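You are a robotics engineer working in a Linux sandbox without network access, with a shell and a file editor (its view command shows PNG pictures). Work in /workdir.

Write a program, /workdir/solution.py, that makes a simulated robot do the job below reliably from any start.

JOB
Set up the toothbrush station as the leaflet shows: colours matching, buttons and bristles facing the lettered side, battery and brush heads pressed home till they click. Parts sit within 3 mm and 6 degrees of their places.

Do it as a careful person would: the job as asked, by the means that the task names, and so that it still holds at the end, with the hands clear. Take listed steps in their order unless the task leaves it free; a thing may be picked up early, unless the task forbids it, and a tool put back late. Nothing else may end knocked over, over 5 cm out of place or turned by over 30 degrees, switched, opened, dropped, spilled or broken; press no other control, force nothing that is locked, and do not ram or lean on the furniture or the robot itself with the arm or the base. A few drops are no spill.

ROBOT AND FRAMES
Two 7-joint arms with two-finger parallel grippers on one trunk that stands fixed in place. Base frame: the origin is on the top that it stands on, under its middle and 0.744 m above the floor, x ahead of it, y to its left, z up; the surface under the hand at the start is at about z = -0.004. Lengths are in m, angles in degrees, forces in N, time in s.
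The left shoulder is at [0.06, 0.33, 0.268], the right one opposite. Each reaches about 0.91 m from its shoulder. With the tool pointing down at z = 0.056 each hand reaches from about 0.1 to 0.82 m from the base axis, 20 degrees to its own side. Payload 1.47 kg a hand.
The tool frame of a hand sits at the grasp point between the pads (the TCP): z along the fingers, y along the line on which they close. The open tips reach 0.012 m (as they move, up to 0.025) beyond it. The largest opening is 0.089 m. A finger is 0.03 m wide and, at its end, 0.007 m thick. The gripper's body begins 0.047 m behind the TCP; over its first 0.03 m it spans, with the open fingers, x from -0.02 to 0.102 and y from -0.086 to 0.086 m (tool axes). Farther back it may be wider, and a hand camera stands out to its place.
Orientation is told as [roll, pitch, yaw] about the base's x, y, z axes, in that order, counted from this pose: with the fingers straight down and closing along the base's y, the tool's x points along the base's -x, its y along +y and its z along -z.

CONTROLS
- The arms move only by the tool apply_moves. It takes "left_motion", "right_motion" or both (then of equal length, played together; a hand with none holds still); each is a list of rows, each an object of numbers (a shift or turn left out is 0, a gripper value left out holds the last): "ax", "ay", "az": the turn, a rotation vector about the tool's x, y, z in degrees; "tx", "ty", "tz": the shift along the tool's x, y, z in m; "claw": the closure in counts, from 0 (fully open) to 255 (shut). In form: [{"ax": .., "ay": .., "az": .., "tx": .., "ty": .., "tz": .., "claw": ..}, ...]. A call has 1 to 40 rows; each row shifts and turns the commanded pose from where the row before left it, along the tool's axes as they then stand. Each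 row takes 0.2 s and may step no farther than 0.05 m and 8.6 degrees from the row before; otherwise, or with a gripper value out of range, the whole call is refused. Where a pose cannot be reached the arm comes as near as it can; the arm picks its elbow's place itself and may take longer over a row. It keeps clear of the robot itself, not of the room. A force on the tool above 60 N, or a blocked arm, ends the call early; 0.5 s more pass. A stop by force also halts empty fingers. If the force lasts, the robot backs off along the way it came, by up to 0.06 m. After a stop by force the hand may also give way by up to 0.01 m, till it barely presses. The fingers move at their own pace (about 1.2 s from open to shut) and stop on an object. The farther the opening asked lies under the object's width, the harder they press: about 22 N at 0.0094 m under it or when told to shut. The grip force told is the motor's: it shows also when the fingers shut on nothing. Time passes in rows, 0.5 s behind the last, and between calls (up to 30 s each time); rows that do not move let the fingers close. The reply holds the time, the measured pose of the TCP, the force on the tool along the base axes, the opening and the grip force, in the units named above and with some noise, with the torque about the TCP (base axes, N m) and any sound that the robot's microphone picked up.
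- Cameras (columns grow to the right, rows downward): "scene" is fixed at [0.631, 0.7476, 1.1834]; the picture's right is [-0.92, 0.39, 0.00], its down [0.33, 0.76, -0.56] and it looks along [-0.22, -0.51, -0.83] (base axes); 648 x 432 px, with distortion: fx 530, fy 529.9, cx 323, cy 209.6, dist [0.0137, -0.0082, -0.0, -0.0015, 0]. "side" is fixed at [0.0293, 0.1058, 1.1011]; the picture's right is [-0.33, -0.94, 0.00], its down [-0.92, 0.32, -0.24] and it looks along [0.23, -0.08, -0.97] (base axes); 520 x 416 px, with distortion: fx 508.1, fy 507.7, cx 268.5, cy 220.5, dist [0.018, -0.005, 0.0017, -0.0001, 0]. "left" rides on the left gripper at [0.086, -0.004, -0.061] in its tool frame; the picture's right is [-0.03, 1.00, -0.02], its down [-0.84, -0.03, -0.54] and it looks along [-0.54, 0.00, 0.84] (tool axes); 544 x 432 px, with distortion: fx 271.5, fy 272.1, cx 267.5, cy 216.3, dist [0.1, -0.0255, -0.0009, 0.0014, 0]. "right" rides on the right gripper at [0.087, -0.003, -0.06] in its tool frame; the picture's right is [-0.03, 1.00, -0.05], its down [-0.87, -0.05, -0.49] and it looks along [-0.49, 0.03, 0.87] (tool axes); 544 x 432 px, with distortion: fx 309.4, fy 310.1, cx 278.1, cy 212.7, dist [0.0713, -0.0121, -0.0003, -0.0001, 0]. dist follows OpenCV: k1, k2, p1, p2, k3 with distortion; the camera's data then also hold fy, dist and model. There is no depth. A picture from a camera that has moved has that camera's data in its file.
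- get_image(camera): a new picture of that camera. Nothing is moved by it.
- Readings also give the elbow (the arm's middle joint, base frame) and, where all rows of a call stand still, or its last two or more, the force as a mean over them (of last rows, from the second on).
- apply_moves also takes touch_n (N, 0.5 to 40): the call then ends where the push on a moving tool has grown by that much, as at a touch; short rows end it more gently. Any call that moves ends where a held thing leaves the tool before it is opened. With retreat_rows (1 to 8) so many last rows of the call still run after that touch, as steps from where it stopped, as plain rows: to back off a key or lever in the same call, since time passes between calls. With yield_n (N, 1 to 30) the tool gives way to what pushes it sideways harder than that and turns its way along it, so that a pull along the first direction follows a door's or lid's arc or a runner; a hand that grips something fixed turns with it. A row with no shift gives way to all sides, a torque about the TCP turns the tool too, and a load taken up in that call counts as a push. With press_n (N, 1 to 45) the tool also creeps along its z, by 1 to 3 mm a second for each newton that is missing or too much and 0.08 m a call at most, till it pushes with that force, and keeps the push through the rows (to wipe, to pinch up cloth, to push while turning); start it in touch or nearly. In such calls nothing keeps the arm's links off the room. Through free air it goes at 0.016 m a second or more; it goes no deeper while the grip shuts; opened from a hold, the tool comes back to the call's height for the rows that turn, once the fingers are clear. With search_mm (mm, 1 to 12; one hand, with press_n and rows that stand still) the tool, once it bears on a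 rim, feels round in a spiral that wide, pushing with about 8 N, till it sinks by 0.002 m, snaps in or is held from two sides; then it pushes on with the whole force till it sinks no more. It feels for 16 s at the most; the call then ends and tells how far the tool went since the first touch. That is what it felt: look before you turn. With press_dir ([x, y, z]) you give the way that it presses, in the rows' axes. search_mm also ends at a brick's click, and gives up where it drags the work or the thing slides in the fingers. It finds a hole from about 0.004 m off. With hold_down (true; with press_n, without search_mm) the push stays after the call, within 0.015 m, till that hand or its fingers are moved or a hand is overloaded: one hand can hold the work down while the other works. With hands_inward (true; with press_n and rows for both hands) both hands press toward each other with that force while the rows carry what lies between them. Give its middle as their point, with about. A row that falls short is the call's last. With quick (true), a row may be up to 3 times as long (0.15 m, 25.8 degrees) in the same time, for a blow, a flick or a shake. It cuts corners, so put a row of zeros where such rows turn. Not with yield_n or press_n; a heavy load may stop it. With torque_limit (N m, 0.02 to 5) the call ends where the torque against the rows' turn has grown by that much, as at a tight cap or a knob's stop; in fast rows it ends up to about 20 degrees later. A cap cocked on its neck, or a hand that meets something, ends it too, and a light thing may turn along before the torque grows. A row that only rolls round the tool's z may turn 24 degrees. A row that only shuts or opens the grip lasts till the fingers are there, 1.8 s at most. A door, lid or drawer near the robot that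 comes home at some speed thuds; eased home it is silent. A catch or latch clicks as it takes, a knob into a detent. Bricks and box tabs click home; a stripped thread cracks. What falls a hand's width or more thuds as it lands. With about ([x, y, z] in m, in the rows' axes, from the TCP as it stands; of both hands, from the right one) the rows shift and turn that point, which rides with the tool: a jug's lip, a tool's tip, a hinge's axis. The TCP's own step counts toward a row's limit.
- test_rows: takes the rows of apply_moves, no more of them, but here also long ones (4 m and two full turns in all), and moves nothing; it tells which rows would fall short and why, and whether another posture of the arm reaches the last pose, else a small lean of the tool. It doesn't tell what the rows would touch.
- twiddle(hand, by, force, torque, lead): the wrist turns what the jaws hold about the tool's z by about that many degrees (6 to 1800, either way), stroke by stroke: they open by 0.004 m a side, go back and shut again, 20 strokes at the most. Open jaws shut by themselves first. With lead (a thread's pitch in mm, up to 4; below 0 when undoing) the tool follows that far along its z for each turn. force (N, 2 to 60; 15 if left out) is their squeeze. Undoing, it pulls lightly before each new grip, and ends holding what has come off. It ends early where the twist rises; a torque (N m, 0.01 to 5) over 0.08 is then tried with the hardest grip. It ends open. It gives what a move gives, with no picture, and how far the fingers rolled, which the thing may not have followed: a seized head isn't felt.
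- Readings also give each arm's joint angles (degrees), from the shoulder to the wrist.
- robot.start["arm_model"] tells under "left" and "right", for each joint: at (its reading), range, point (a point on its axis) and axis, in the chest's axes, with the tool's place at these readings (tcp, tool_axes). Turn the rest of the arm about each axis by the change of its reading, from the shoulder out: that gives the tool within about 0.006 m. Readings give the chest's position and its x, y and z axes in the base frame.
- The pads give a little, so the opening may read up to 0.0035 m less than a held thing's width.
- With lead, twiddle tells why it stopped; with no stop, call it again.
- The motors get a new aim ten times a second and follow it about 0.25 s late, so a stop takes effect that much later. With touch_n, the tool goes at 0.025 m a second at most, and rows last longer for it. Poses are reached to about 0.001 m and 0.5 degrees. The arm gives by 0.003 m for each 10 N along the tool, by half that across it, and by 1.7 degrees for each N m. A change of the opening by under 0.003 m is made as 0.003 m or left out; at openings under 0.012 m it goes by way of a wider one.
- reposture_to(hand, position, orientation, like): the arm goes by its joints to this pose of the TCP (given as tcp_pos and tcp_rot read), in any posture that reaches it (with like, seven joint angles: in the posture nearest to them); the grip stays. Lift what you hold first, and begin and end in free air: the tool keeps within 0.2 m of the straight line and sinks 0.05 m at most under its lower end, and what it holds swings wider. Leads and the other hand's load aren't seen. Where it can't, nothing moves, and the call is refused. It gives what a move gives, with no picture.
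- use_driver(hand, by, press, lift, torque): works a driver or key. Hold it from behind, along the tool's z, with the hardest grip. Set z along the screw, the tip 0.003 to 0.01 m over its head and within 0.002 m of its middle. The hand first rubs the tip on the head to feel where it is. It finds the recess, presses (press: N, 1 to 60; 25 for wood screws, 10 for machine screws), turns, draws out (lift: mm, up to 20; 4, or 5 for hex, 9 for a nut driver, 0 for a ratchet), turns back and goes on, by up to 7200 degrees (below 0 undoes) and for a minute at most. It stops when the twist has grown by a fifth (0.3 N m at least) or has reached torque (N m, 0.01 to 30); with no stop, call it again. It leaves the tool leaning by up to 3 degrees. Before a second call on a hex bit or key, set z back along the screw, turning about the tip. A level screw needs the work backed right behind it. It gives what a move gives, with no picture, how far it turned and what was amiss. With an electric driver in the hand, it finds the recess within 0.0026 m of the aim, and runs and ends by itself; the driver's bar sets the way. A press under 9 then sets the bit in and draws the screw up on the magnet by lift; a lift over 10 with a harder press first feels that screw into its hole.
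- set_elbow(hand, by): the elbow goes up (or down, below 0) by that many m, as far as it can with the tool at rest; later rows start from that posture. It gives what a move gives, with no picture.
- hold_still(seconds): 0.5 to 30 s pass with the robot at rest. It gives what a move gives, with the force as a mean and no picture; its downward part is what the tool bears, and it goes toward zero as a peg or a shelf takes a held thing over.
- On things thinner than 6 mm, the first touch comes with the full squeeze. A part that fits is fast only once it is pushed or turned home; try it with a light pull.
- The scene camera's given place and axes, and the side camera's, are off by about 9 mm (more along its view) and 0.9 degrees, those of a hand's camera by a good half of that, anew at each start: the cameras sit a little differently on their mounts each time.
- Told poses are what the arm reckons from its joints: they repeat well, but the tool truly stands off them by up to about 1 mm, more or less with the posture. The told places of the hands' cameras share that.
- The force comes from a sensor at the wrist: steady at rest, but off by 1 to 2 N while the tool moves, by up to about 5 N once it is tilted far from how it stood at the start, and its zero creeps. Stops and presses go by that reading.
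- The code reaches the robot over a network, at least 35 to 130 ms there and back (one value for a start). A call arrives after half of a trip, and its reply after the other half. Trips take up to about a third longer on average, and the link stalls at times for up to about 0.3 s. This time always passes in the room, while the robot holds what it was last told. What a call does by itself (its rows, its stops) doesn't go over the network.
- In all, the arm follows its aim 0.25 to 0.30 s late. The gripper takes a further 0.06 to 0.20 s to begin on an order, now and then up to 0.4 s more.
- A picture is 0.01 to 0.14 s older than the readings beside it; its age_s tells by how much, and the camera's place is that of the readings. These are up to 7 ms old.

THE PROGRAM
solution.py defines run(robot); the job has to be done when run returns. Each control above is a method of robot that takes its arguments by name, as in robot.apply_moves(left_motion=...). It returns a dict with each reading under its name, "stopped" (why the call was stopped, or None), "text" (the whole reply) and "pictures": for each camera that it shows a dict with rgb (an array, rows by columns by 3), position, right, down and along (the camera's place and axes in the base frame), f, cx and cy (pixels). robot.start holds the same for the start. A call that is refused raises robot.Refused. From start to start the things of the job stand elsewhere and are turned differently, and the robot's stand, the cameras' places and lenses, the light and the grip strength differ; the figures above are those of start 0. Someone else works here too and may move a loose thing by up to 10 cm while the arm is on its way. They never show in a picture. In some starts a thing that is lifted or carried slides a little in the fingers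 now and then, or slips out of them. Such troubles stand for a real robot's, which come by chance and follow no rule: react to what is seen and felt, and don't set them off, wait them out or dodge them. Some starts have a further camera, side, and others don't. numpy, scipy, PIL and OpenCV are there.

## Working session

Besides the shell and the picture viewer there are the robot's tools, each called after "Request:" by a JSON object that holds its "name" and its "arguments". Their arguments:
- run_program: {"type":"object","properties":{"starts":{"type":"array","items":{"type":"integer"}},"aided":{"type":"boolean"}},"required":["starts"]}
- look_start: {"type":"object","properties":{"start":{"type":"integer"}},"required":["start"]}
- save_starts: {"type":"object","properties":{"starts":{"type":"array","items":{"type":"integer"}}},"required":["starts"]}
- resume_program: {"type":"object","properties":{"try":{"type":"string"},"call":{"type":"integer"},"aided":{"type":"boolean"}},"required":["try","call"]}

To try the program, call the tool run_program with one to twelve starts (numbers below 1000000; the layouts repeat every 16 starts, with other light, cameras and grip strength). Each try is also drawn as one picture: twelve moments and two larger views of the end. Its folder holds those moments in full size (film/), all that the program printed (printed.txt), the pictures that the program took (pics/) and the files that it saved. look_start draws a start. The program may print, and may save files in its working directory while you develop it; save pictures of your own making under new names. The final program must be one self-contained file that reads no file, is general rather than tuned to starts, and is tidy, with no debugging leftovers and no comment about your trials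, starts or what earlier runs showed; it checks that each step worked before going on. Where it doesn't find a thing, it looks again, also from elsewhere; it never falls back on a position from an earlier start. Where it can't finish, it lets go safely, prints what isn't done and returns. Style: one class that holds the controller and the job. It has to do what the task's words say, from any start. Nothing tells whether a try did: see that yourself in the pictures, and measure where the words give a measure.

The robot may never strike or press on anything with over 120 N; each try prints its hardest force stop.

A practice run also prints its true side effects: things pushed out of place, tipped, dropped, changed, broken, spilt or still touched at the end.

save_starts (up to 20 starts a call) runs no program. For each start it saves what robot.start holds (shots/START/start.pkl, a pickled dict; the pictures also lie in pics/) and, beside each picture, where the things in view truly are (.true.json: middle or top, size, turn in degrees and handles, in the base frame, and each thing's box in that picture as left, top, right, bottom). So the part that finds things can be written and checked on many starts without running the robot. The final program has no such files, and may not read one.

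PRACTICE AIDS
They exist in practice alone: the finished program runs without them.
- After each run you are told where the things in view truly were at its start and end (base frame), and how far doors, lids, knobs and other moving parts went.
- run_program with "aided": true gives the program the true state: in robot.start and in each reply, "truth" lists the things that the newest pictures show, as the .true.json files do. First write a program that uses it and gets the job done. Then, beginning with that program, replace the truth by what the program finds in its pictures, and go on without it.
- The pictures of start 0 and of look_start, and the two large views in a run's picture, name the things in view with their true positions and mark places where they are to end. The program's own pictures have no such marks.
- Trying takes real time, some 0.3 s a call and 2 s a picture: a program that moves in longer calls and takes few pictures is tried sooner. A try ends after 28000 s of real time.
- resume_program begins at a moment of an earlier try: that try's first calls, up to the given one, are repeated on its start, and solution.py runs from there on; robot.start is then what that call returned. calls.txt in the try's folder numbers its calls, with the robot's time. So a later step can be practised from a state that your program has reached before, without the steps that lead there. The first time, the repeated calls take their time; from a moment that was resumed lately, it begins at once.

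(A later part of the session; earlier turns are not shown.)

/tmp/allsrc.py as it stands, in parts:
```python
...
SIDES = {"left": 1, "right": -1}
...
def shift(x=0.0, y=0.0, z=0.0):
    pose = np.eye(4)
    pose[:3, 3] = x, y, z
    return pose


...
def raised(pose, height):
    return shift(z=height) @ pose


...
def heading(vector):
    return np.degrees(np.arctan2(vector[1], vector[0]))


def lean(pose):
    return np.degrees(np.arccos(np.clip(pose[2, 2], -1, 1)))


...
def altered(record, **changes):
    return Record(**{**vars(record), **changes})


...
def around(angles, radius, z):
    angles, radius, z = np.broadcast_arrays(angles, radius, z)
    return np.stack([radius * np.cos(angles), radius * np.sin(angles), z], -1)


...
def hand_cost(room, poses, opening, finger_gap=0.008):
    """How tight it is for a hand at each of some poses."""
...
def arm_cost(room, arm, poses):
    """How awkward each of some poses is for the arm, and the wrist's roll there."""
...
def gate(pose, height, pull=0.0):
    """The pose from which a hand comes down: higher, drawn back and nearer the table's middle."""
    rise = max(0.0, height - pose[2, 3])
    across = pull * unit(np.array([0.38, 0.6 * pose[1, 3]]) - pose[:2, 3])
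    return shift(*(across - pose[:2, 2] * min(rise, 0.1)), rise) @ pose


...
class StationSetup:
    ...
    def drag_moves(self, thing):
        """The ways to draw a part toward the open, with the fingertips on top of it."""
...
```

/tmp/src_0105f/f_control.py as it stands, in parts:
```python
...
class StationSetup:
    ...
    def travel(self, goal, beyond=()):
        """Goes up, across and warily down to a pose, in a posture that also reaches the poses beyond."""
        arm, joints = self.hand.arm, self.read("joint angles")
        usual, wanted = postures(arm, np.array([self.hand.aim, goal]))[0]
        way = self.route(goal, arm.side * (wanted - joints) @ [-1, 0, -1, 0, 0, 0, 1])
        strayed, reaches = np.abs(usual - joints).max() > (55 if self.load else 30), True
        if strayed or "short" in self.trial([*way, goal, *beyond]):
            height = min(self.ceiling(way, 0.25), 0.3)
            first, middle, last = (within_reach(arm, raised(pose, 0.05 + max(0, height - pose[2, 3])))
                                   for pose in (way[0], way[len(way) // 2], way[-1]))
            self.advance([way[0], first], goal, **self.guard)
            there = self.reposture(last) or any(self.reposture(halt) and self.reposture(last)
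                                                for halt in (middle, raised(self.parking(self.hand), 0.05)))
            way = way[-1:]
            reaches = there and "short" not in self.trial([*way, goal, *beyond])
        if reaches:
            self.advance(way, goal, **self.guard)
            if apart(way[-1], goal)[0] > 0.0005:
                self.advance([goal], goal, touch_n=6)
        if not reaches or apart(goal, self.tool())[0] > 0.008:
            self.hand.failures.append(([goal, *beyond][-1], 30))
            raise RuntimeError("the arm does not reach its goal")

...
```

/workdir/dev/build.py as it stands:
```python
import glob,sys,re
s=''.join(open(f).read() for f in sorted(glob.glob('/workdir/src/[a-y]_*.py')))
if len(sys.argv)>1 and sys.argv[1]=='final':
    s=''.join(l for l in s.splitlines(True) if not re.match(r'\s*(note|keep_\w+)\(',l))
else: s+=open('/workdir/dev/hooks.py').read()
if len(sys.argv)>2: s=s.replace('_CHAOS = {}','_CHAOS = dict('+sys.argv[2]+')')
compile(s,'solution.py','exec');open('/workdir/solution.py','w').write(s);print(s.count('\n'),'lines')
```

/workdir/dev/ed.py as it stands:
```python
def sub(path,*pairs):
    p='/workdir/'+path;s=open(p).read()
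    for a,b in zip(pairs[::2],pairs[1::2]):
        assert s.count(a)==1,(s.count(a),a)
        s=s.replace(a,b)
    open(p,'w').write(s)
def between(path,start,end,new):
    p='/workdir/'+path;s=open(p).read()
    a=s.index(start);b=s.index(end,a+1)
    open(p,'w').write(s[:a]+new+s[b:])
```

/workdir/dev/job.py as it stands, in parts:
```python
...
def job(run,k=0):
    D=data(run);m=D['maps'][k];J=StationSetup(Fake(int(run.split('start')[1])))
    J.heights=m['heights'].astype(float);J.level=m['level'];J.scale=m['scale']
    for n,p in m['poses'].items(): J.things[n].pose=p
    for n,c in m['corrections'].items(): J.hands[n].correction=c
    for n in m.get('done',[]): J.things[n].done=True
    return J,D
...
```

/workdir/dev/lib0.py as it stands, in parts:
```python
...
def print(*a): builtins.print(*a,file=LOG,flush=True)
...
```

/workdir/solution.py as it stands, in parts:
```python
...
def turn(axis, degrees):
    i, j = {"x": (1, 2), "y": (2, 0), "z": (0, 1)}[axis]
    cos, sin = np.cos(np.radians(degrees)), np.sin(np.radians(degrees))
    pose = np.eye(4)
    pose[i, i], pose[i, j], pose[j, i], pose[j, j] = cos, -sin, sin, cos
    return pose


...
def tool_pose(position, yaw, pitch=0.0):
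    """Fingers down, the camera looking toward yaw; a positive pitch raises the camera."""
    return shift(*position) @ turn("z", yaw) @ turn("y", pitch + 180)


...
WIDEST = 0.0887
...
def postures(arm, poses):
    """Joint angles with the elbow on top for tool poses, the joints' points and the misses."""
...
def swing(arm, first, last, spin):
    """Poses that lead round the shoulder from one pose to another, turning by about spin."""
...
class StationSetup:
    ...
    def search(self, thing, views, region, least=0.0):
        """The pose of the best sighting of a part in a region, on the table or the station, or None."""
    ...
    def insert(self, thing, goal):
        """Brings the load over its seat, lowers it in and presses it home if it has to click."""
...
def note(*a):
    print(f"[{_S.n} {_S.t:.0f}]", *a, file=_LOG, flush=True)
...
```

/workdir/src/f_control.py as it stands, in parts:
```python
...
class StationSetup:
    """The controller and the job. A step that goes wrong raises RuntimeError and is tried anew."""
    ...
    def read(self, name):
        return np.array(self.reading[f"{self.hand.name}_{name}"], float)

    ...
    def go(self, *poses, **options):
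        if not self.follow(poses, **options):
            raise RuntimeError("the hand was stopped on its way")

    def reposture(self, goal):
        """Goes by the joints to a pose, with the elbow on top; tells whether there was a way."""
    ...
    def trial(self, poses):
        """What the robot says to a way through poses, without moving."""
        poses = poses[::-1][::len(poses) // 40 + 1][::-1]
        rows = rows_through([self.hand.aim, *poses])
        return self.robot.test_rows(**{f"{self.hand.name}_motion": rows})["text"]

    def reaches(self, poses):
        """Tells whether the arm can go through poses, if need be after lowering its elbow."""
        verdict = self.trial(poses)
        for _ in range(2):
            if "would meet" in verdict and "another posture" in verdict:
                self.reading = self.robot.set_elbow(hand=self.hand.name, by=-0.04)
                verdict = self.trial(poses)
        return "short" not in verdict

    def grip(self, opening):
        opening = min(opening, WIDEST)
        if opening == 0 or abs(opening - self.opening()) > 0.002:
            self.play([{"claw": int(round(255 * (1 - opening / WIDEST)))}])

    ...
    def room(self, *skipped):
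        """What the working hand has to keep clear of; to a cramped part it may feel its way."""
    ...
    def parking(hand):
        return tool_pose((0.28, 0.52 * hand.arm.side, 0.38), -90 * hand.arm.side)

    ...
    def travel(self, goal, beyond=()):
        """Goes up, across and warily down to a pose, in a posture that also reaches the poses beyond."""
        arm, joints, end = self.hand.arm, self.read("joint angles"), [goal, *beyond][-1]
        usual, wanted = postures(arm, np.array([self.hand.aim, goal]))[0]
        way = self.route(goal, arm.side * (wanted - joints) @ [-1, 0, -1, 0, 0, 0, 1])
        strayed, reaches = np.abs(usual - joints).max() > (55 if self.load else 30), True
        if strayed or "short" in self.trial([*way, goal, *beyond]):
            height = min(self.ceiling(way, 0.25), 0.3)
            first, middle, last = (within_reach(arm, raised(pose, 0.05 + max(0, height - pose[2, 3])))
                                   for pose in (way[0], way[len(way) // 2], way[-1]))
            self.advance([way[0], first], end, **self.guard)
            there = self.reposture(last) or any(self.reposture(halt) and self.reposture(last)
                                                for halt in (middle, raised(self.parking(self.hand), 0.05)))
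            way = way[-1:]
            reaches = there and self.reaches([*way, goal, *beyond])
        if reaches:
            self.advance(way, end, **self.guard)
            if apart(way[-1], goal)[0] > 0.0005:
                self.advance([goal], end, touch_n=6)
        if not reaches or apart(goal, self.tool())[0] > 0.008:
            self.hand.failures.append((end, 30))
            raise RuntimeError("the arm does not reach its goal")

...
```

```bash
cd /workdir && grep -h -A1 "set_e" runs/028_*/log.txt | grep -v -E "set_e|^--" | awk '{print $3}' | sort | uniq -c; cd dev; cat > t75.py <<'EOF'
from job import *
J,D=job('028_start10',-1);J.hand=J.hands['right'];np.set_printoptions(precision=1,suppress=True,linewidth=200)
for name,d,angle in (('blue collar',.084,-10),('blue collar',.094,-30),('blue collar',.094,30),('timer',.088,0),('floss',.095,-23)):
  th=altered(J.things[name],name='ghost',pose=shift(*np.array([.06,-.33,J.level])+around(np.radians(angle),d,0)),cramped=True)
  for h in SIDES:
    J.hand=J.hands[h];room=J.room(th)
    ms=sorted(J.drag_moves(th),key=lambda m:m.cost)
    for m in ms[:2]:
        t=m.poses[0];ab=raised(t,.04);aw=gate(ab,ab[2,3]+.08);P=np.array([t,ab,aw])
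        print(name,d,angle,h,round(m.cost),'lean',round(180-lean(t)),'toward',round(heading(-t[:3,2])),'camera',round(heading(t[:3,0])),hand_cost(room,P,0),arm_cost(room,J.hand.arm,P)[0],((m.poses[1]-t)[:2,3]*1000))
EOF
python build.py; python t75.py
```

```text
     60 test
2209 lines
blue collar 0.084 -10 left 9 lean 45 toward 30 camera 85 [5. 6. 0.] [0.7 0.6 0.5] [ 38.6 -10.4]
blue collar 0.084 -10 left 9 lean 45 toward 30 camera -95 [5. 6. 0.] [0.7 0.6 0.5] [ 38.6 -10.4]
blue collar 0.084 -10 right 7 lean 45 toward -15 camera -105 [4.1 2.4 0. ] [0.2 0.2 0. ] [ 38.6 -10.4]
blue collar 0.084 -10 right 7 lean 45 toward -15 camera 75 [4.1 2.4 0. ] [0.2 0.2 0. ] [ 38.6 -10.4]
blue collar 0.094 -30 left 5 lean 45 toward 15 camera -75 [1.7 1.2 0. ] [0.4 0.4 0.8] [ 34.6 -20. ]
blue collar 0.094 -30 left 5 lean 45 toward 15 camera 105 [0.5 1.1 0. ] [0.5 0.6 1.4] [ 34.6 -20. ]
blue collar 0.094 -30 right 4 lean 45 toward -75 camera 50 [0.9 0.9 0. ] [0.4 0.4 0. ] [ 34.6 -20. ]
blue collar 0.094 -30 right 4 lean 45 toward -75 camera -130 [0.9 0.9 0. ] [0.4 0.4 0. ] [ 34.6 -20. ]
blue collar 0.094 30 left 3 lean 45 toward 30 camera -60 [0. 0. 0.] [0.8 0.7 0.6] [34.6 20. ]
blue collar 0.094 30 left 3 lean 45 toward 30 camera 120 [0. 0. 0.] [0.8 0.7 0.6] [34.6 20. ]
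blue collar 0.094 30 right 2 lean 45 toward 30 camera 120 [0. 0. 0.] [0.1 0.1 0. ] [34.6 20. ]
blue collar 0.094 30 right 2 lean 45 toward 30 camera -60 [0. 0. 0.] [0.1 0.1 0. ] [34.6 20. ]
timer 0.088 0 left 28 lean 45 toward 45 camera -80 [ 2.7 24.8  0. ] [0.8 0.8 0.6] [40.  0.]
timer 0.088 0 left 28 lean 45 toward 45 camera 100 [ 2.7 24.8  0. ] [0.8 0.8 0.6] [40.  0.]
timer 0.088 0 right 3 lean 45 toward 0 camera -90 [0.3 0.3 0. ] [0.1 0.  0. ] [40.  0.]
timer 0.088 0 right 3 lean 45 toward 0 camera 90 [0.3 0.3 0. ] [0.1 0.  0. ] [40.  0.]
floss 0.095 -23 left 4 lean 45 toward 30 camera -95 [1.3 1.4 0. ] [0.6 0.6 0.5] [ 38.6 -10.4]
floss 0.095 -23 left 4 lean 45 toward 30 camera 85 [1.3 1.4 0. ] [0.6 0.6 0.5] [ 38.6 -10.4]
floss 0.095 -23 right 3 lean 45 toward -60 camera -150 [0.1 0.2 0. ] [0.2 0.1 0. ] [ 38.6 -10.4]
floss 0.095 -23 right 3 lean 45 toward -60 camera 65 [0.4 0.4 0. ] [0.3 0.1 0. ] [ 38.6 -10.4]
```

```bash
cd /workdir && cat > /tmp/e6.py <<'EOF'
import sys; sys.path.insert(0,'/workdir/dev')
from ed import *
sub('src/f_control.py','''            reaches = there and self.reaches([*way, goal, *beyond])
''','''            reaches = there and "short" not in self.trial([*way, goal, *beyond])
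''')
between('src/f_control.py','    def reaches(self, poses):','    def grip(self, opening):','')
EOF
python /tmp/e6.py; cat > dev/reach2.py <<'EOF'

def _job_run(self):
    for self.hand in self.hands.values():
        self.go(gate(self.hand.aim, 0.4)); self.reposture(self.parking(self.hand))
    self.hand = self.hands["right"]; arm = self.hand.arm
    def test(angle, tool, z):
        def at(d): return shift(*np.array([.06, -.33, z]) + around(np.radians(angle), d, 0)) @ turn("z", angle) @ tool
        goal = at(0.22); joints = self.read("joint angles")
        wanted = postures(arm, goal[None])[0][0]
        way = swing(arm, self.hand.aim, raised(goal, 0.1), arm.side * (wanted - joints) @ [-1, 0, -1, 0, 0, 0, 1])[::-1][::3][::-1]
        text = self.trial([*way, goal, at(0.06)])
        m = re.search(r"\(row (\d+): ([^;]*); short by ([\d.]+) m", text)
        return ' 60 ' if not m else '  - ' if int(m[1]) < len(way) + 2 else f"{float(m[3])*1000+60:3.0f} "
    self.reposture(tool_pose((0.3, -0.2, 0.33), 150))
    for opening in (0, 0.035, WIDEST):
        self.grip(opening)
        for label, tool in (("side45", turn("y", 45) @ tool_pose((0, 0, 0), 90)), ("p-36", tool_pose((0, 0, 0), 180, -36)), ("p-36y30", tool_pose((0, 0, 0), 150, -36))):
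            note("CASE", opening, label, *("".join(test(angle, tool @ shift(z=-0.025), z) for z in (0.005, 0.02, 0.04, 0.06, 0.09, 0.13, 0.18, 0.25)) + "|" for angle in (-40, 0, 40)))
    self.reposture(self.parking(self.hand))
StationSetup.run = _job_run
EOF
python dev/build.py && cat dev/reach2.py >> solution.py
```

```text
2200 lines
```

Request:
{"name": "run_program", "arguments": {"starts": [9], "aided": true}}

```text
start 9: the program ran to its end; ended at 46 s after 225 calls; force stops 0; side effects: none; picture: runs/029_start9/film.png
truly, at the start (base frame, m): station base middle [0.299, -0.064, 0.013], turned -1.0 degrees; blue toothbrush handle middle [0.373, 0.254, 0.067], turned -55.0 degrees; blue brush collar middle [0.487, 0.028, -0.005], turned 136.0 degrees; pink toothbrush handle middle [0.331, 0.181, 0.067], turned -115.0 degrees; pink brush collar middle [0.359, 0.354, -0.005], turned 28.0 degrees; green toothbrush handle middle [0.241, 0.209, 0.067], turned -116.0 degrees; green brush collar middle [0.312, 0.394, -0.005], turned 148.0 degrees; floss box middle [0.508, -0.315, 0.013], turned -60.0 degrees; sand timer middle [0.33, 0.115, 0.028], turned 95.0 degrees; rinse cup middle [0.385, -0.297, 0.026], turned -16.0 degrees; brush head middle [0.303, -0.243, 0.039], turned -107.0 degrees; brush head middle [0.295, -0.29, 0.039], turned -85.0 degrees; brush head middle [0.29, -0.347, 0.039], turned -91.0 degrees; battery pack middle [0.347, -0.452, 0.001], turned 122.0 degrees; laundry detergent middle [0.61, -0.439, 0.133], turned -70.0 degrees; leaflet middle [0.632, -0.084, 0.12], turned -95.0 degrees
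truly, at the end (base frame, m): station base middle [0.299, -0.064, 0.013], turned -1.0 degrees; blue toothbrush handle middle [0.373, 0.254, 0.067], turned -55.0 degrees; blue brush collar middle [0.487, 0.028, -0.005], turned 136.0 degrees; pink toothbrush handle middle [0.331, 0.181, 0.067], turned -115.0 degrees; pink brush collar middle [0.359, 0.354, -0.005], turned 28.0 degrees; green toothbrush handle middle [0.241, 0.209, 0.067], turned -116.0 degrees; green brush collar middle [0.312, 0.394, -0.005], turned 148.0 degrees; floss box middle [0.508, -0.315, 0.013], turned -60.0 degrees; sand timer middle [0.33, 0.115, 0.028], turned 95.0 degrees; rinse cup middle [0.385, -0.297, 0.026], turned -16.0 degrees; brush head middle [0.303, -0.243, 0.039], turned -107.0 degrees; brush head middle [0.295, -0.29, 0.039], turned -85.0 degrees; brush head middle [0.29, -0.347, 0.039], turned -91.0 degrees; battery pack middle [0.347, -0.452, 0.001], turned 122.0 degrees; parts bin middle [0.307, -0.587, 0.058], turned -97.0 degrees; parts bin middle [0.412, 0.503, 0.058], turned -94.0 degrees
```

```bash
cd /workdir && grep -h "CASE\|CRASH" runs/029_*/log.txt | sed -E 's/^\[[0-9 ]+\] CASE //' | awk '{printf "%-7s %-8s",$1,$2; $1=$2=""; print}' | head
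```

```text
0       side45    72 84 85 85 80 76 74 80 | 77 89 89 89 84 77 74 76 | 72 84 84 84 80 73 73 70 |
0       p-36      79 90 93 93 85 85 80 90 | 83 94 97 97 86 86 81 89 | 79 89 93 93 80 80 83 85 |
0       p-36y30   80 90 94 94 86 86 83 90 | 85 95 98 98 86 86 84 86 | 81 90 93 93 83 81 83 80 |
0.035   side45    96 97 97 97 90 90 86 94 | 101 101 101 101 90 90 87 90 | 96 97 97 97 85 85 86 86 |
0.035   p-36      79 90 93 93 84 84 80 86 | 80 91 94 94 84 84 80 87 | 79 89 93 93 80 80 80 85 |
0.035   p-36y30   83 95 99 99 93 93 89 99 | 91 103 106 106 95 95 90 97 | 90 100 103 103 91 91 91 93 |
0.0887  side45    109 107 109 100 100 96 94 97 | 112 112 112 100 100 97 89 94 | 107 107 107 95 96 96 87 87 |
0.0887  p-36      70 76 76 76 60 60 60 60 | 66 73 73 73 60 60 60 68 | 70 76 76 76 60 60 60 69 |
0.0887  p-36y30   79 89 89 89 84 84 80 95 | 93 101 101 101 91 91 84 96 | 95 104 103 104 90 90 86 95 |
```

```bash
cd /workdir && ls src dev runs | head -150 && wc -l src/*.py
```

```text
dev:
build.py
cal.pkl
cor0.pkl
core.py
decked.pkl
ed.py
hooks.py
job.py
l.sh
leaf.py
lib0.py
mosaic.py
reach.py
reach2.py
resume.py
s.sh
show.py
t1.py
t10.py
t11.py
t12.py
t13.py
t14.py
t15.py
t16.py
t17.py
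t18.py
t19.py
t2.py
t20.py
t3.py
t30.py
t31.py
t32.py
t33.py
t34.py
t35.py
t36.py
t37.py
t38.py
t39.py
t4.py
t40.py
t41.py
t42.py
t43.py
t44.py
t45.py
t46.py
t47.py
t48.py
t49.py
t5.py
t50.py
t51.py
t52.py
t53.py
t54.py
t55.py
t56.py
t57.py
t58.py
t59.py
t6.py
t60.py
t61.py
t62.py
t7.py
t70.py
t71.py
t72.py
t73.py
t74.py
t75.py
t8.py
t9.py
tr.sh
truth.py
v.py

runs:
002_start1
003_start0
004_start0
005_start0
005_start12
005_start13
005_start3
005_start6
005_start8
006_start0
007_start0
008_start12
009_start1
009_start12
010_start0
010_start1
010_start3
010_start8
011_start1
012_start0
012_start2
012_start3
012_start8
013_start10
013_start11
013_start13
013_start14
013_start15
013_start2
013_start3
013_start4
013_start5
013_start6
013_start7
013_start9
014_start14
015_start10
015_start11
015_start13
015_start14
015_start15
015_start2
015_start3
015_start6
016_start16
016_start17
016_start20
016_start21
016_start23
016_start24
016_start25
016_start28
017_start10
018_start10
019_start18
019_start19
019_start22
019_start26
019_start27
019_start29
019_start30
019_start31
020_start16
020_start17
020_start18
020_start19
020_start20
020_start21
   280 src/a_geometry.py
   110 src/b_models.py
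   232 src/c_vision.py
   203 src/d_search.py
   217 src/e_arm.py
   254 src/f_control.py
   285 src/g_seeing.py
   538 src/h_job.py
  2119 total
```

```bash
cd /workdir && grep -n "first_reachable\|def trial\|def grip" src/*.py | head -30
```

```text
src/f_control.py:94:    def trial(self, poses):
src/f_control.py:100:    def grip(self, opening):
src/f_control.py:244:    def first_reachable(self, options):
src/g_seeing.py:26:        best = self.first_reachable([Record(poses=[pose], cost=cost) for pose, cost in zip(poses, cost)])
src/h_job.py:128:            if move := self.first_reachable(moves):
src/h_job.py:361:        pick = self.first_reachable(self.picks(held, self.room(held)))
src/h_job.py:448:            move = self.first_reachable(
```

```bash
cd /workdir && cat src/f_control.py
```

```text
# ---------------------------------------------------------------- the robot at work

PATIENCE = 28  # steps in a row that may bring no part home


class StationSetup:
    """The controller and the job. A step that goes wrong raises RuntimeError and is tried anew."""

    def __init__(self, robot):
        self.robot, self.reading = robot, robot.start
        self.hands = {}
        for name in SIDES:
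            self.hand = self.hands[name] = Record(name=name, arm=make_arm(robot.start, name),
                                                  correction=np.eye(4), failures=[])
            self.hand.aim = self.tool()
            self.hand.mount = inverse(self.tool()) @ camera_pose(robot.start["pictures"][name])
        self.base = Record(name="base", solids=BASE, skin=skin(BASE, 5 * MM), carrier="base",
                           pose=None, done=True, cramped=False, bumps=[])
        self.parts = make_parts()
        self.things = {thing.name: thing for thing in (self.base, *self.parts)}
        self.scale, self.level = 0.96, 0.0
        self.variation = 0.0  # shifts the places from which it looks, when it has to look again
        self.heights = np.zeros(GROUND.shape[:2])
        self.trunk = skin(TRUNK, 0.01)
        self.depth = 0.63  # how far ahead the hands may go
        self.guard = {}  # makes the hands feel their way after they have met something
        self.load = self.dropped = self.trouble = None
        self.ready = self.clicked = self.upset = self.finished = False

    # ------------------------------------------------------------ moving and sensing

    def read(self, name):
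        return np.array(self.reading[f"{self.hand.name}_{name}"], float)

    def tool(self):
        pose = shift(*self.read("tcp_pos"))
        pose[:3, :3] = Rotation.from_euler("xyz", self.read("tcp_rot"), degrees=True).as_matrix()
        return pose @ turn("y", 180)

    def opening(self):
        return float(self.read("gripper_width").clip(0, WIDEST))

    def play(self, rows, **options):
        self.reading = self.robot.apply_moves(**{f"{self.hand.name}_motion": rows}, **options)
        self.clicked |= any(sound in str(self.reading.get("heard")) for sound in ("snap", "click"))

    def arrived(self, goal):
        """Tells whether the last move got to its goal, and keeps track of the commanded pose."""
        there = not self.reading["stopped"] and np.all(np.less(apart(goal, self.tool()), (0.003, 2)))
        bearing = not self.reading["stopped"] and np.linalg.norm(self.read("wrist_force")) > 7
        share = 0.0 if bearing else 0.4 if there else 1.0
        self.hand.aim = goal @ twist(share * untwist(inverse(goal) @ self.tool()))
        if self.load:
            self.check_grip()
        return not self.reading["stopped"] and apart(goal, self.tool())[0] < 0.008

    def check_grip(self):
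        """Notices by the opening if the load has slid far or is gone."""
        load, width = self.load, self.load.width
        load.width = self.opening()
        if load.width < 0.5 * width:
            load.thing.pose = shift(*(self.tool() @ load.pose)[:2, 3], self.level)
            self.dropped, self.load, load.thing.fell = load.thing, None, True
            raise RuntimeError(f"the {load.thing.name} slipped out of the fingers")
        if load.width < width - 0.002:
            raise RuntimeError(f"the {load.thing.name} slid in the fingers")

    def follow(self, poses, **options):
        """Moves through poses; tells whether it got to the last one."""
        rows = rows_through([self.hand.aim, *stepped([self.hand.aim, *poses], 0.048, 8.4)])
        for first in range(0, len(rows), 40):
            self.play(rows[first:first + 40], **options)
            if self.reading["stopped"]:
                break
        return self.arrived(poses[-1])

    def go(self, *poses, **options):
        if not self.follow(poses, **options):
            raise RuntimeError("the hand was stopped on its way")

    def reposture(self, goal):
        """Goes by the joints to a pose, with the elbow on top; tells whether there was a way."""
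        angles = Rotation.from_matrix((goal @ turn("y", 180))[:3, :3]).as_euler("xyz", degrees=True)
        like = postures(self.hand.arm, goal[None])[0][0].clip(*self.hand.arm.range.T)
        try:
            self.reading = self.robot.reposture_to(hand=self.hand.name, position=goal[:3, 3].tolist(),
                                                   orientation=angles.tolist(), like=like.tolist())
        except self.robot.Refused:
            return False
        if not self.arrived(goal):
            raise RuntimeError("the arm was stopped on its way")
        return True

    def trial(self, poses):
        """What the robot says to a way through poses, without moving."""
        poses = poses[::-1][::len(poses) // 40 + 1][::-1]
        rows = rows_through([self.hand.aim, *poses])
        return self.robot.test_rows(**{f"{self.hand.name}_motion": rows})["text"]

    def grip(self, opening):
        opening = min(opening, WIDEST)
        if opening == 0 or abs(opening - self.opening()) > 0.002:
            self.play([{"claw": int(round(255 * (1 - opening / WIDEST)))}])

    def look(self):
        name = self.hand.name
        view = make_view(self.robot.get_image(camera=name)["pictures"][name], name)
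        view.pose, view.tool, view.clear = view.told @ self.hand.correction, self.tool(), view.frame.copy()
        fingers, body = hand_solids(self.opening())
        calibrated = self.hand.correction[:3, 3].any()
        for solid in fingers + body[:1]:
            blank(view, view.clear, apply(view.tool, skin([solid], 1)), 3 if calibrated else 20)
        keep_view(self, view)
        return view

    # ------------------------------------------------------------ finding ways

    def cloud(self, thing):
        return apply(thing.pose, thing.skin * self.scale)

    def middle(self, thing):
        return apply(thing.pose, thing.skin.mean(0) * self.scale)

    def others(self, *skipped):
        """The things whose places are known, without the load and the skipped ones."""
        skipped = [thing.name for thing in skipped] + ([self.load.thing.name] if self.load else [])
        return [t for t in self.things.values() if t.pose is not None and t.name not in skipped]

    def room(self, *skipped):
        """What the working hand has to keep clear of; to a cramped part it may feel its way."""
        heights = self.heights
        if any(thing.cramped for thing in skipped):
            heights = np.minimum(heights, 0.11 + gaps(heights < 0.1))
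        heights, ground = heights[::3, ::3], GROUND[::3, ::3]
        clouds = [self.trunk, WALL + (self.depth, 0, 0), *map(self.cloud, self.others(*skipped))]
        clouds += [bump for thing in skipped for bump in thing.bumps]
        for z in np.arange(0, heights.max(), 0.015):
            clouds.append(np.c_[ground[heights > z], heights[heights > z] - z + self.level])
        for hand in self.hands.values():
            if hand is not self.hand:
                clouds.append(apply(self.parking(hand), skin(sum(hand_solids(WIDEST), []), 0.02)))
                clouds.append(skin([lathe(UNSEEN, PARKED_ARM, (55, 275 * hand.arm.side))], 0.015))
        return Record(tree=cKDTree(np.vstack(clouds)), level=self.level)

    @staticmethod
    def parking(hand):
        return tool_pose((0.28, 0.52 * hand.arm.side, 0.38), -90 * hand.arm.side)

    def park(self):
        if apart(self.hand.aim, self.parking(self.hand))[0] > 0.01:
            self.travel(self.parking(self.hand))

    def use(self, name):
        """Parks the working hand if the other one is wanted."""
        if name != self.hand.name:
            self.park()
            self.hand = self.hands[name]

    def use_nearer(self, point):
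        if abs(point[1]) > 0.08:
            self.use("left" if point[1] > 0 else "right")

    def ceiling(self, way, margin):
        """The height of the tool at which it and its load pass over all parts near a way."""
        points = skin(sum(hand_solids(self.opening()), []), 1)
        if self.load:
            points = np.vstack([points, apply(self.load.pose, self.load.thing.skin * self.scale)])
        hang = -min((points @ pose[2, :3]).min() for pose in way)
        track = cKDTree([pose[:2, 3] for pose in way])
        tops = [self.cloud(thing)[:, 2].max() for thing in self.others()
                if track.query(self.cloud(thing)[::9, :2])[0].min() < margin]
        return max(tops + [self.level + 0.02]) + 0.025 + hang

    def route(self, goal, spin):
        """The poses between the way up from where the hand is and the way down to a goal."""
        start, arm, room = self.hand.aim, self.hand.arm, self.room()
        lowest = self.ceiling([start, *swing(arm, start, goal, spin)], 0.15)
        best, least = None, np.inf
        for extra, pull in itertools.product((0, 0.05, 0.1, 0.17, 0.25), (0, 0.06, 0.12)):
            if (cost := 3 * extra + 4 * pull) < least:
                first, last = (within_reach(arm, gate(pose, lowest + extra, pull)) for pose in (start, goal))
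                across = [first, *swing(arm, first, last, spin)]
                legs = stepped([start, first], 0.02, 9) + stepped([goal, last], 0.02, 9)
                cost += (hand_cost(room, np.array(legs), self.opening()).max()
                         + hand_cost(room, np.array(across), self.opening(), 0.025).max()
                         + self.load_cost(room, across + legs))
                if cost < least:
                    best, least = across, cost
        note("travel", round(least, 1), best[0][2, 3].round(3), "spin", round(spin))
        return best

    def advance(self, poses, goal, **options):
        """Goes through poses on the way to a goal; where it meets something, it backs off."""
        way = [self.hand.aim, *stepped([self.hand.aim, *poses], 0.048, 8.4)]
        self.follow(way[1:], **options)
        if self.reading["stopped"]:
            self.guard = {"touch_n": 12}
            self.upset |= self.ready and apart(self.hand.aim, self.base.pose)[0] < 0.3
            self.hand.failures.append((goal, 15))
            passed = np.argmin([np.dot(apart(pose, self.hand.aim), (1, 0.005)) for pose in way])
            self.follow([way[max(passed - 1, 0)]], touch_n=20)
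            raise RuntimeError("the hand met something on its way")

    def travel(self, goal, beyond=()):
        """Goes up, across and warily down to a pose, in a posture that also reaches the poses beyond."""
        arm, joints, end = self.hand.arm, self.read("joint angles"), [goal, *beyond][-1]
        usual, wanted = postures(arm, np.array([self.hand.aim, goal]))[0]
        way = self.route(goal, arm.side * (wanted - joints) @ [-1, 0, -1, 0, 0, 0, 1])
        strayed, reaches = np.abs(usual - joints).max() > (55 if self.load else 30), True
        if strayed or "short" in self.trial([*way, goal, *beyond]):
            height = min(self.ceiling(way, 0.25), 0.3)
            first, middle, last = (within_reach(arm, raised(pose, 0.05 + max(0, height - pose[2, 3])))
                                   for pose in (way[0], way[len(way) // 2], way[-1]))
            self.advance([way[0], first], end, **self.guard)
            there = self.reposture(last) or any(self.reposture(halt) and self.reposture(last)
                                                for halt in (middle, raised(self.parking(self.hand), 0.05)))
            way = way[-1:]
            reaches = there and "short" not in self.trial([*way, goal, *beyond])
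        if reaches:
            self.advance(way, end, **self.guard)
            if apart(way[-1], goal)[0] > 0.0005:
                self.advance([goal], end, touch_n=6)
        if not reaches or apart(goal, self.tool())[0] > 0.008:
            self.hand.failures.append((end, 30))
            raise RuntimeError("the arm does not reach its goal")

    def load_cost(self, room, poses):
        if not self.load:
            return 0.0
        points = apply(self.load.pose, self.load.thing.skin[::5] * self.scale)
        return shortfall(min(room_left(room, apply(pose, points), 0.003).min() for pose in poses), 0.01)

    def ranked(self, options):
        """The options that may work, the best first; poses that have failed count against them."""
        poses = np.array([option.poses for option in options])
        costs = np.array([option.cost for option in options])
        for failed, penalty in self.hand.failures if options else ():
            change = np.abs(poses - failed)
            alike = (change[..., :3, 3].max(2) < 0.02) & (change[..., :3, :3].max((2, 3)) < 0.12)
            costs += penalty * alike.any(1)
        return sorted((altered(option, total=cost + getattr(option, "later", 0))
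                       for option, cost in zip(options, costs) if cost < 20), key=lambda option: option.total)

    def first_reachable(self, options):
        """The best of some options whose poses the robot agrees to, or None."""
        for _ in range(25):
            if not (options := self.ranked(options)):
                break
            refused = [pose for pose in options[0].poses
                       if re.search(r"no clear posture|would meet[^;]*; short by 0\.0[0-4]", self.trial([pose]))]
            if not refused:
                return options[0]
            self.hand.failures += [(pose, 30) for pose in refused]
        return None
```

```bash
cd /workdir && sed -n 1,290p src/h_job.py
```

```text
    # ------------------------------------------------------------ choosing moves

    def seats(self, thing):
        """The poses in which a part is home; it faces midway between the base and its carrier."""
        carrier = self.things[thing.carrier].pose
        skew = np.clip(heading((inverse(self.base.pose) @ carrier)[:3, 0]) / 2, -1.5, 1.5)
        place = placed(self.base.pose, apply(carrier, thing.seat * self.scale))
        return [place @ turn("z", skew + spin) for spin in thing.twins]

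    def seat_of(self, thing, near):
        return max(self.seats(thing), key=lambda pose: np.sum(pose[:3, :3] * near[:3, :3]))

    def on_seat(self, thing, pose):
        """Tells whether a part with this pose stands in its seat or on its rim."""
        if pose is None or not self.things[thing.carrier].done or lean(pose) > 40:
            return False
        return np.hypot(*(pose - self.seat_of(thing, pose))[:2, 3]) < 0.006

    def by_station(self, thing, margin):
        return (footprint(self.cloud(thing), margin) & footprint(self.cloud(self.base), 0.004)).any()

    def picks(self, thing, room):
        """The grasps for which there is room, the best first; poorer kinds only for want of good ones."""
        picks, holds = [], thing.holds
        kinds = [(0.008, 0, 0), (0.008, 0.007, 3), (0.008, -0.007, 3), (0.008, 0.012, 7), (0.008, -0.012, 7)]
        if lying := lean(thing.pose) > 45:
            length = thing.skin[:, 2].max()
            holds = length * np.array([0.55, 0.68, 0.42, 0.28, 0.5] if length > 0.06 else [0.5, 0.66])
            kinds.append((0.002, 0, 2))
        for (dip, edge, worse), (rank, hold) in itertools.product(kinds, enumerate(holds)):
            if worse and any(pick.cost < 5 for pick in picks):
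                break
            options = list(grasps(thing, self.scale, hold, dip, edge))
            for width, play in itertools.product({round(grasp.width, 2) for grasp in options}, (0.018, 0.009)):
                group = [grasp for grasp in options if round(grasp.width, 2) == width]
                opening = min(group[0].width + play, WIDEST)
                costs, rolls = work_cost(room, self.hand.arm, [grasp.tool for grasp in group], opening)
                for grasp, cost, roll in zip(group, costs, rolls):
                    blind = 1.5 * ramp(abs(grasp.spin), 25, 75) * (len(thing.twins) == 1 and not lying)
                    cost += (worse + blind + (grasp.pitch / (40 if lying else 25)) ** 2 + 0.6 * rank
                             + 14 * grasp.loss + 20 * width - 50 * (play - 0.018))
                    picks.append(altered(grasp, thing=thing, opening=opening, cost=cost, roll=roll,
                                         poses=[grasp.tool]))
            picks = self.ranked(picks)
        return picks

    def moves(self, thing, room, picks, goals):
        """Each pick paired with each goal of the part, with their cost."""
        moves = []
        for width in {round(pick.width, 3) for pick in picks}:
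            group = [(pick, goal, goal @ inverse(thing.pose) @ pick.tool)
                     for pick in picks if round(pick.width, 3) == width for goal in goals]
            group = [option for option in group if points_down(option[2])]
            if group:
                costs, rolls = work_cost(room, self.hand.arm, [tool for _, _, tool in group], width + 0.009)
                moves += [altered(pick, goal=goal, poses=[pick.tool, tool],
                                  later=2 * ramp(np.hypot(goal[0, 3], 1.5 * goal[1, 3]), 0.45, 0.65),
                                  cost=pick.cost + cost + ((roll - pick.roll) / 200) ** 2)
                          for (pick, goal, tool), cost, roll in zip(group, costs, rolls)]
        return moves

    def free_places(self, thing, room, rotation):
        """Poses on the table for a part that is tipped so, with much room and in good reach."""
        grid, shoulder = GROUND[::8, ::8].reshape(-1, 2), self.hand.arm.points[0, :2]
        grid = grid[(grid[:, 0] > 0.14) & (grid[:, 0] < 0.6) & (np.abs(grid[:, 1] - 0.64 * shoulder[1]) < 0.295)]
        free = room_left(room, np.c_[grid, np.full(len(grid), self.level + 0.015)], 0)
        merit = (free - 0.15 * np.abs(np.linalg.norm(grid - shoulder, axis=1) - 0.32)
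                 - 0.08 * np.linalg.norm(grid - thing.pose[:2, 3], axis=1))
        merit[free < 0.055] = -1
        places = []
        while len(places) < 6 and merit.max() > -1:
            places.append((*grid[merit.argmax()], self.level))
            merit[np.linalg.norm(grid - places[-1][:2], axis=1) < 0.09] = -1
        return [resting(thing, turn("z", yaw) @ rotation, self.scale, place)
                for place in places for yaw in range(0, 360, 20)]

    def home_moves(self, thing):
        """The moves of a standing part into its seat; a box goes by its broad faces."""
        if lean(thing.pose) > 45:
            return []
        room, seats = self.room(thing), self.seats(thing)
        picks = [pick for pick in self.picks(thing, room) if thing.spins != SQUARE or pick.width < 0.028]
        return self.moves(thing, room, picks[:500 // len(seats)], seats)

    def aside_moves(self, thing):
        """The moves of a part into the open, each with the cost that it leaves for later."""
        room, rotation = self.room(thing), levelled(thing)
        picks, places = self.picks(thing, room), self.free_places(thing, room, rotation)
        moves = self.moves(thing, room, picks[:10], places)
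        if lean(rotation) < 45 or not picks:
            return moves
        upright = tipping(rotation[:3, 2 if lean(rotation) < 135 else 1]) @ rotation
        steep = [altered(grasp, cost=0, roll=0) for grasp in grasps(thing, self.scale, picks[0].hold)
                 if grasp.pitch in (-30, 53)]
        now, steep = ([pick for pick in group if points_down(upright @ inverse(thing.pose) @ pick.tool)]
                      for group in (picks, steep))
        next_picks = self.moves(thing, room, steep, places)
        for move in moves:
            next_cost = min([20] + [pick.cost for pick in next_picks if pick.goal is move.goal])
            move.later = 7 + 4 * thing.shifts + next_cost
        return moves + self.moves(thing, room, now[:14], self.free_places(thing, room, upright))

    def drag_moves(self, thing):
        """The ways to draw a part toward the open, with the fingertips on top of it."""
        def openness(way):
            passage = room_left(room, upper + np.linspace(0.25, 1, 4)[:, None, None] * way, 0).min(1)
            above = room_left(room, upper.mean(0) + way + np.outer((0.01, 0.04, 0.08), UP), 0)
            return 20 * passage.clip(max=0.004).mean() + above.mean()

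        room, cloud = self.room(thing), self.cloud(thing)
        upper, top = (cloud[cloud[:, 2] > z] for z in (cloud[:, 2].mean(), cloud[:, 2].max() - MM))
        way = max(np.vstack([around(np.radians(ALL_ROUND), length, 0) for length in (0.02, 0.04)]), key=openness)
        tools = [shift(*top.mean(0)) @ turn("z", heading(way)) @ tool for tool in touches()]
        costs = work_cost(room, self.hand.arm, tools, 0)[0]
        return [Record(poses=[tool, shift(*way) @ tool], cost=cost + ((180 - lean(tool)) / 30) ** 2)
                for tool, cost in zip(tools, costs)]

    def best_move(self, planner, thing):
        """The best move that a planner finds, or None; changes hands where that is worth it."""
        working, plans = self.hand, []
        for self.hand in sorted(self.hands.values(), key=lambda hand: hand is not working):
            change = 3 * (self.hand is not working)
            if not (plans and plans[0][0] < change) and (moves := self.ranked(planner(thing))):
                plans.append((moves[0].total + change, self.hand.name, moves))
        self.hand = working
        for _, name, moves in sorted(plans):
            self.use(name)
            if move := self.first_reachable(moves):
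                return move
        return None

    def blockers(self, thing, pose):
        """The parts that leave too little room to grip a part at this pose, the uppermost first."""
        def tightness(stacks):
            away = sum(stacks, [])
            picks = self.picks(altered(thing, pose=pose), self.room(thing, *away))
            return (picks[0].cost if picks else 80) + sum(5 + 3 * other.done for other in away)

        def reach(stack):
            return np.hypot(*(self.middle(stack[-1]) - apply(pose, thing.skin.mean(0)))[:2])

        stacks = [[top for top in self.parts if top.done and top.carrier == other.name] + [other]
                  for other in self.others(thing, self.base) if other.carrier == "base" or not other.done]
        stacks = [stack for stack in stacks if reach(stack) < 0.12 and not any(part.clicked for part in stack)
                  and not (stack[-1].name == thing.carrier and self.on_seat(thing, pose))]
        if not stacks or (now := tightness([])) < 6:
            return []
        least = tightness(stacks)
        for stack in sorted(stacks, key=reach, reverse=True):
            fewer = [other for other in stacks if other is not stack]
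            if (cost := tightness(fewer) if fewer else now) < least:
                stacks, least = fewer, cost
        return sum(stacks, []) if least < now else []

    # ------------------------------------------------------------ handling parts

    def seize(self, pick):
        """Grips a part after a last look at it."""
        thing, tips = pick.thing, apply(pick.tool, UP * tip_reach(pick.width))
        rise = self.cloud(thing)[:, 2].max() - tips[2] + 0.02
        note("PLAN", thing.name, "cost", round(pick.cost, 1), "pitch", pick.pitch, "spin", round(pick.spin), "open", round(pick.opening, 3), show(getattr(pick, "goal", None)))
        self.grip(pick.opening)
        self.travel(raised(pick.tool, rise), [pick.tool])
        turning = 3 * (thing.twins != ALL_ROUND or lean(thing.pose) > 45)
        fit = self.fit([self.look()], thing, thing.pose, (1.5, 1.5, 0, 0, 0, turning))
        if fit.quality < 0.3:
            middle, fit.pose = self.middle(thing), thing.pose
            found_again = any(np.linalg.norm(middle - spot) < 0.005 for spot in thing.missed)
            thing.missed.append(middle)
            if not found_again or thing.merit < thing.least + DOUBT:
                raise RuntimeError(f"the {thing.name} is no longer where it was")
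        tool = fit.pose @ inverse(thing.pose) @ pick.tool
        thing.pose = fit.pose
        thing.cramped |= pick.cost > 10
        self.hand.failures.append((pick.tool, 5))  # until it has worked
        if np.ptp(self.cloud(thing)[:, 2]) < 0.01:
            self.go(raised(tool, rise - 0.008), raised(tool, 0.003), touch_n=6)
            self.lower(raised(tool, -0.006), 2.5)
            self.go(raised(self.hand.aim, 0.001 + tip_reach(pick.width) - tip_reach(pick.opening)))
        elif not self.follow([raised(tool, rise - 0.008), tool], touch_n=6):
            if apart(tool, self.tool())[0] > 0.003:
                fingers = apply(self.tool(), skin(hand_solids(pick.opening)[0][:2], 0.007))
                thing.bumps.append(fingers[fingers[:, 2] < fingers[:, 2].min() + 0.002])
                raise RuntimeError(f"the fingers met something beside the {thing.name}")
            self.go(raised(self.tool(), 0.001))
        self.grip(0)
        note("gripped", round(pick.width, 4), self.opening())
        if not -0.007 < self.opening() - pick.width < 0.005 or self.opening() < 0.003:
            raise RuntimeError(f"the fingers did not close on the {thing.name}")
        self.hand.failures.pop()
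        thing.cramped, thing.bumps, thing.last_seen = False, [], []
        pose = inverse(placed(tool, self.tool()[:3, 3])) @ thing.pose
        pose = shift(y=-apply(pose, UP * pick.hold * self.scale)[1]) @ pose
        self.load = Record(thing=thing, pose=pose, origin=thing.pose, width=self.opening(), rise=rise)

    def take(self, pick):
        """Grips a part and lifts it clear."""
        self.seize(pick)
        thing = pick.thing
        thing.done = False
        self.go(raised(self.hand.aim, 0.03 + thing.entry * self.on_seat(thing, thing.pose)))

    def let_go(self, play=0.013):
        """Opens the fingers by so much and draws them up from the part."""
        load, self.load = self.load, None
        load.thing.pose, load.thing.merit = self.tool() @ load.pose, np.inf
        load.thing.last_seen, load.thing.missed = [self.middle(load.thing)], []
        self.grip(load.width + play)
        self.go(raised(self.hand.aim, load.rise))

    def lower(self, goal, force):
        """Goes slowly toward a pose, until it bears with a force, and eases off."""
        self.follow(stepped([self.hand.aim, goal], 0.0015, 1), touch_n=force)
        if self.tool()[2, 3] - self.hand.aim[2, 3] > 0.002:
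            self.follow([self.tool()])

    def watch_load(self, view):
        """Sees how the load sits in the fingers, where it may have slid."""
        load, yaw = self.load, heading(view.tool[:3, 1]) - 90
        pads, before = apply(inverse(load.pose), UP * 0.015), view.tool @ load.pose
        rolls = 3 * (load.thing.spins == ALL_ROUND != load.thing.twins)
        fit, *others = (self.fit([view], load.thing, before, (along, 0.7, down, 0, tilt, rolls), pads, yaw)
                        for along, down, tilt in ((1, 0, 0), (0, 4, 4), (6, 0, 0)))
        for other in others:
            if other.quality > fit.quality + 0.13 and apart(before, other.pose)[0] > 0.0025:
                fit = other
        if fit.quality > 0.15:
            load.pose = inverse(view.tool) @ fit.pose

    def set_down(self, goal):
        """Puts the load on the table, in a given pose."""
        tool = goal @ inverse(self.load.pose)
        self.travel(raised(tool, 0.045), [tool])
        self.watch_load(self.look())
        tool = goal @ inverse(self.load.pose)
        self.follow([raised(tool, 0.035), raised(tool, 0.012)], touch_n=4)
        self.lower(raised(tool, -0.005), 2.5)
        self.let_go(max(0.013, 0.036 - self.load.width))

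    def drag(self, thing, first, last):
        """Bears lightly on a part with the shut fingertips and draws it along."""
        self.grip(0)
        self.travel(raised(first, 0.01) @ shift(z=-0.02), [first, last])
        self.hand.failures.append((first, 5))
        self.go(raised(first, 0.008), touch_n=4)
        self.lower(raised(first, -0.006), 3)
        bearing, way = raised(self.tool(), -0.0015), last @ inverse(first)
        self.follow(stepped([self.hand.aim, bearing, way @ bearing], 0.004, 1))
        thing.pose, thing.bumps = way @ thing.pose, []
        self.go(raised(self.hand.aim, 0.012), raised(self.hand.aim, 0.02) @ shift(z=-0.02))

    def set_aside(self, thing):
        """Moves a part that has just been located into the open."""
        if move := self.best_move(self.aside_moves, thing):
            self.take(move)
            thing.shifts = (thing.shifts + 1) * (lean(move.goal) > 45)
            self.set_down(move.goal)
        elif thing.cramped and (move := self.best_move(self.drag_moves, thing)):
            self.drag(thing, *move.poses)
        else:
            thing.cramped, thing.bumps = True, thing.bumps[1:]
            raise RuntimeError(f"there is no room to take the {thing.name}")

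    def make_room(self, thing):
        """Sets aside what is in a part's way, and else, or before that goes back, the part itself."""
        others = self.blockers(thing, thing.pose) or self.blockers(thing, self.seats(thing)[0])
        for other in others + [thing] * (not others or any(other.done for other in others)):
            if others and not self.on_seat(other, other.pose):
                self.locate(other)
            self.set_aside(other)

    def align(self, thing):
        """Looks at the load and at its seat; returns the pose of the tool that seats it."""
        view, carrier = self.look(), self.things[thing.carrier]
        self.watch_load(view)
        spread = (2, 2, 0, 0, 0, 0.5) if carrier is self.base else (1, 1, 0, 0, 0, 0)
        under = self.fit([view], carrier, carrier.pose, spread, thing.seat * self.scale)
        if under.quality < 0.22 and under.share > 0.1:
            self.upset = True
            raise RuntimeError(f"the seat of the {thing.name} has moved")
        carrier.pose = under.pose
        return self.seat_of(thing, view.tool @ self.load.pose) @ inverse(self.load.pose)

    def peck(self, thing, tool, offsets):
        """Lowers the load, each time a little elsewhere; tells whether it got past the rim."""
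        gap = thing.entry * self.scale + 0.002
        for along, across in offsets:
            aim = shift(*(along * np.cross(tool[:3, 1], UP) + across * tool[:3, 1]) * MM) @ tool
            self.go(raised(self.hand.aim, 0.002), raised(aim, gap + 0.003))
            self.lower(raised(aim, -0.003), 4)
```

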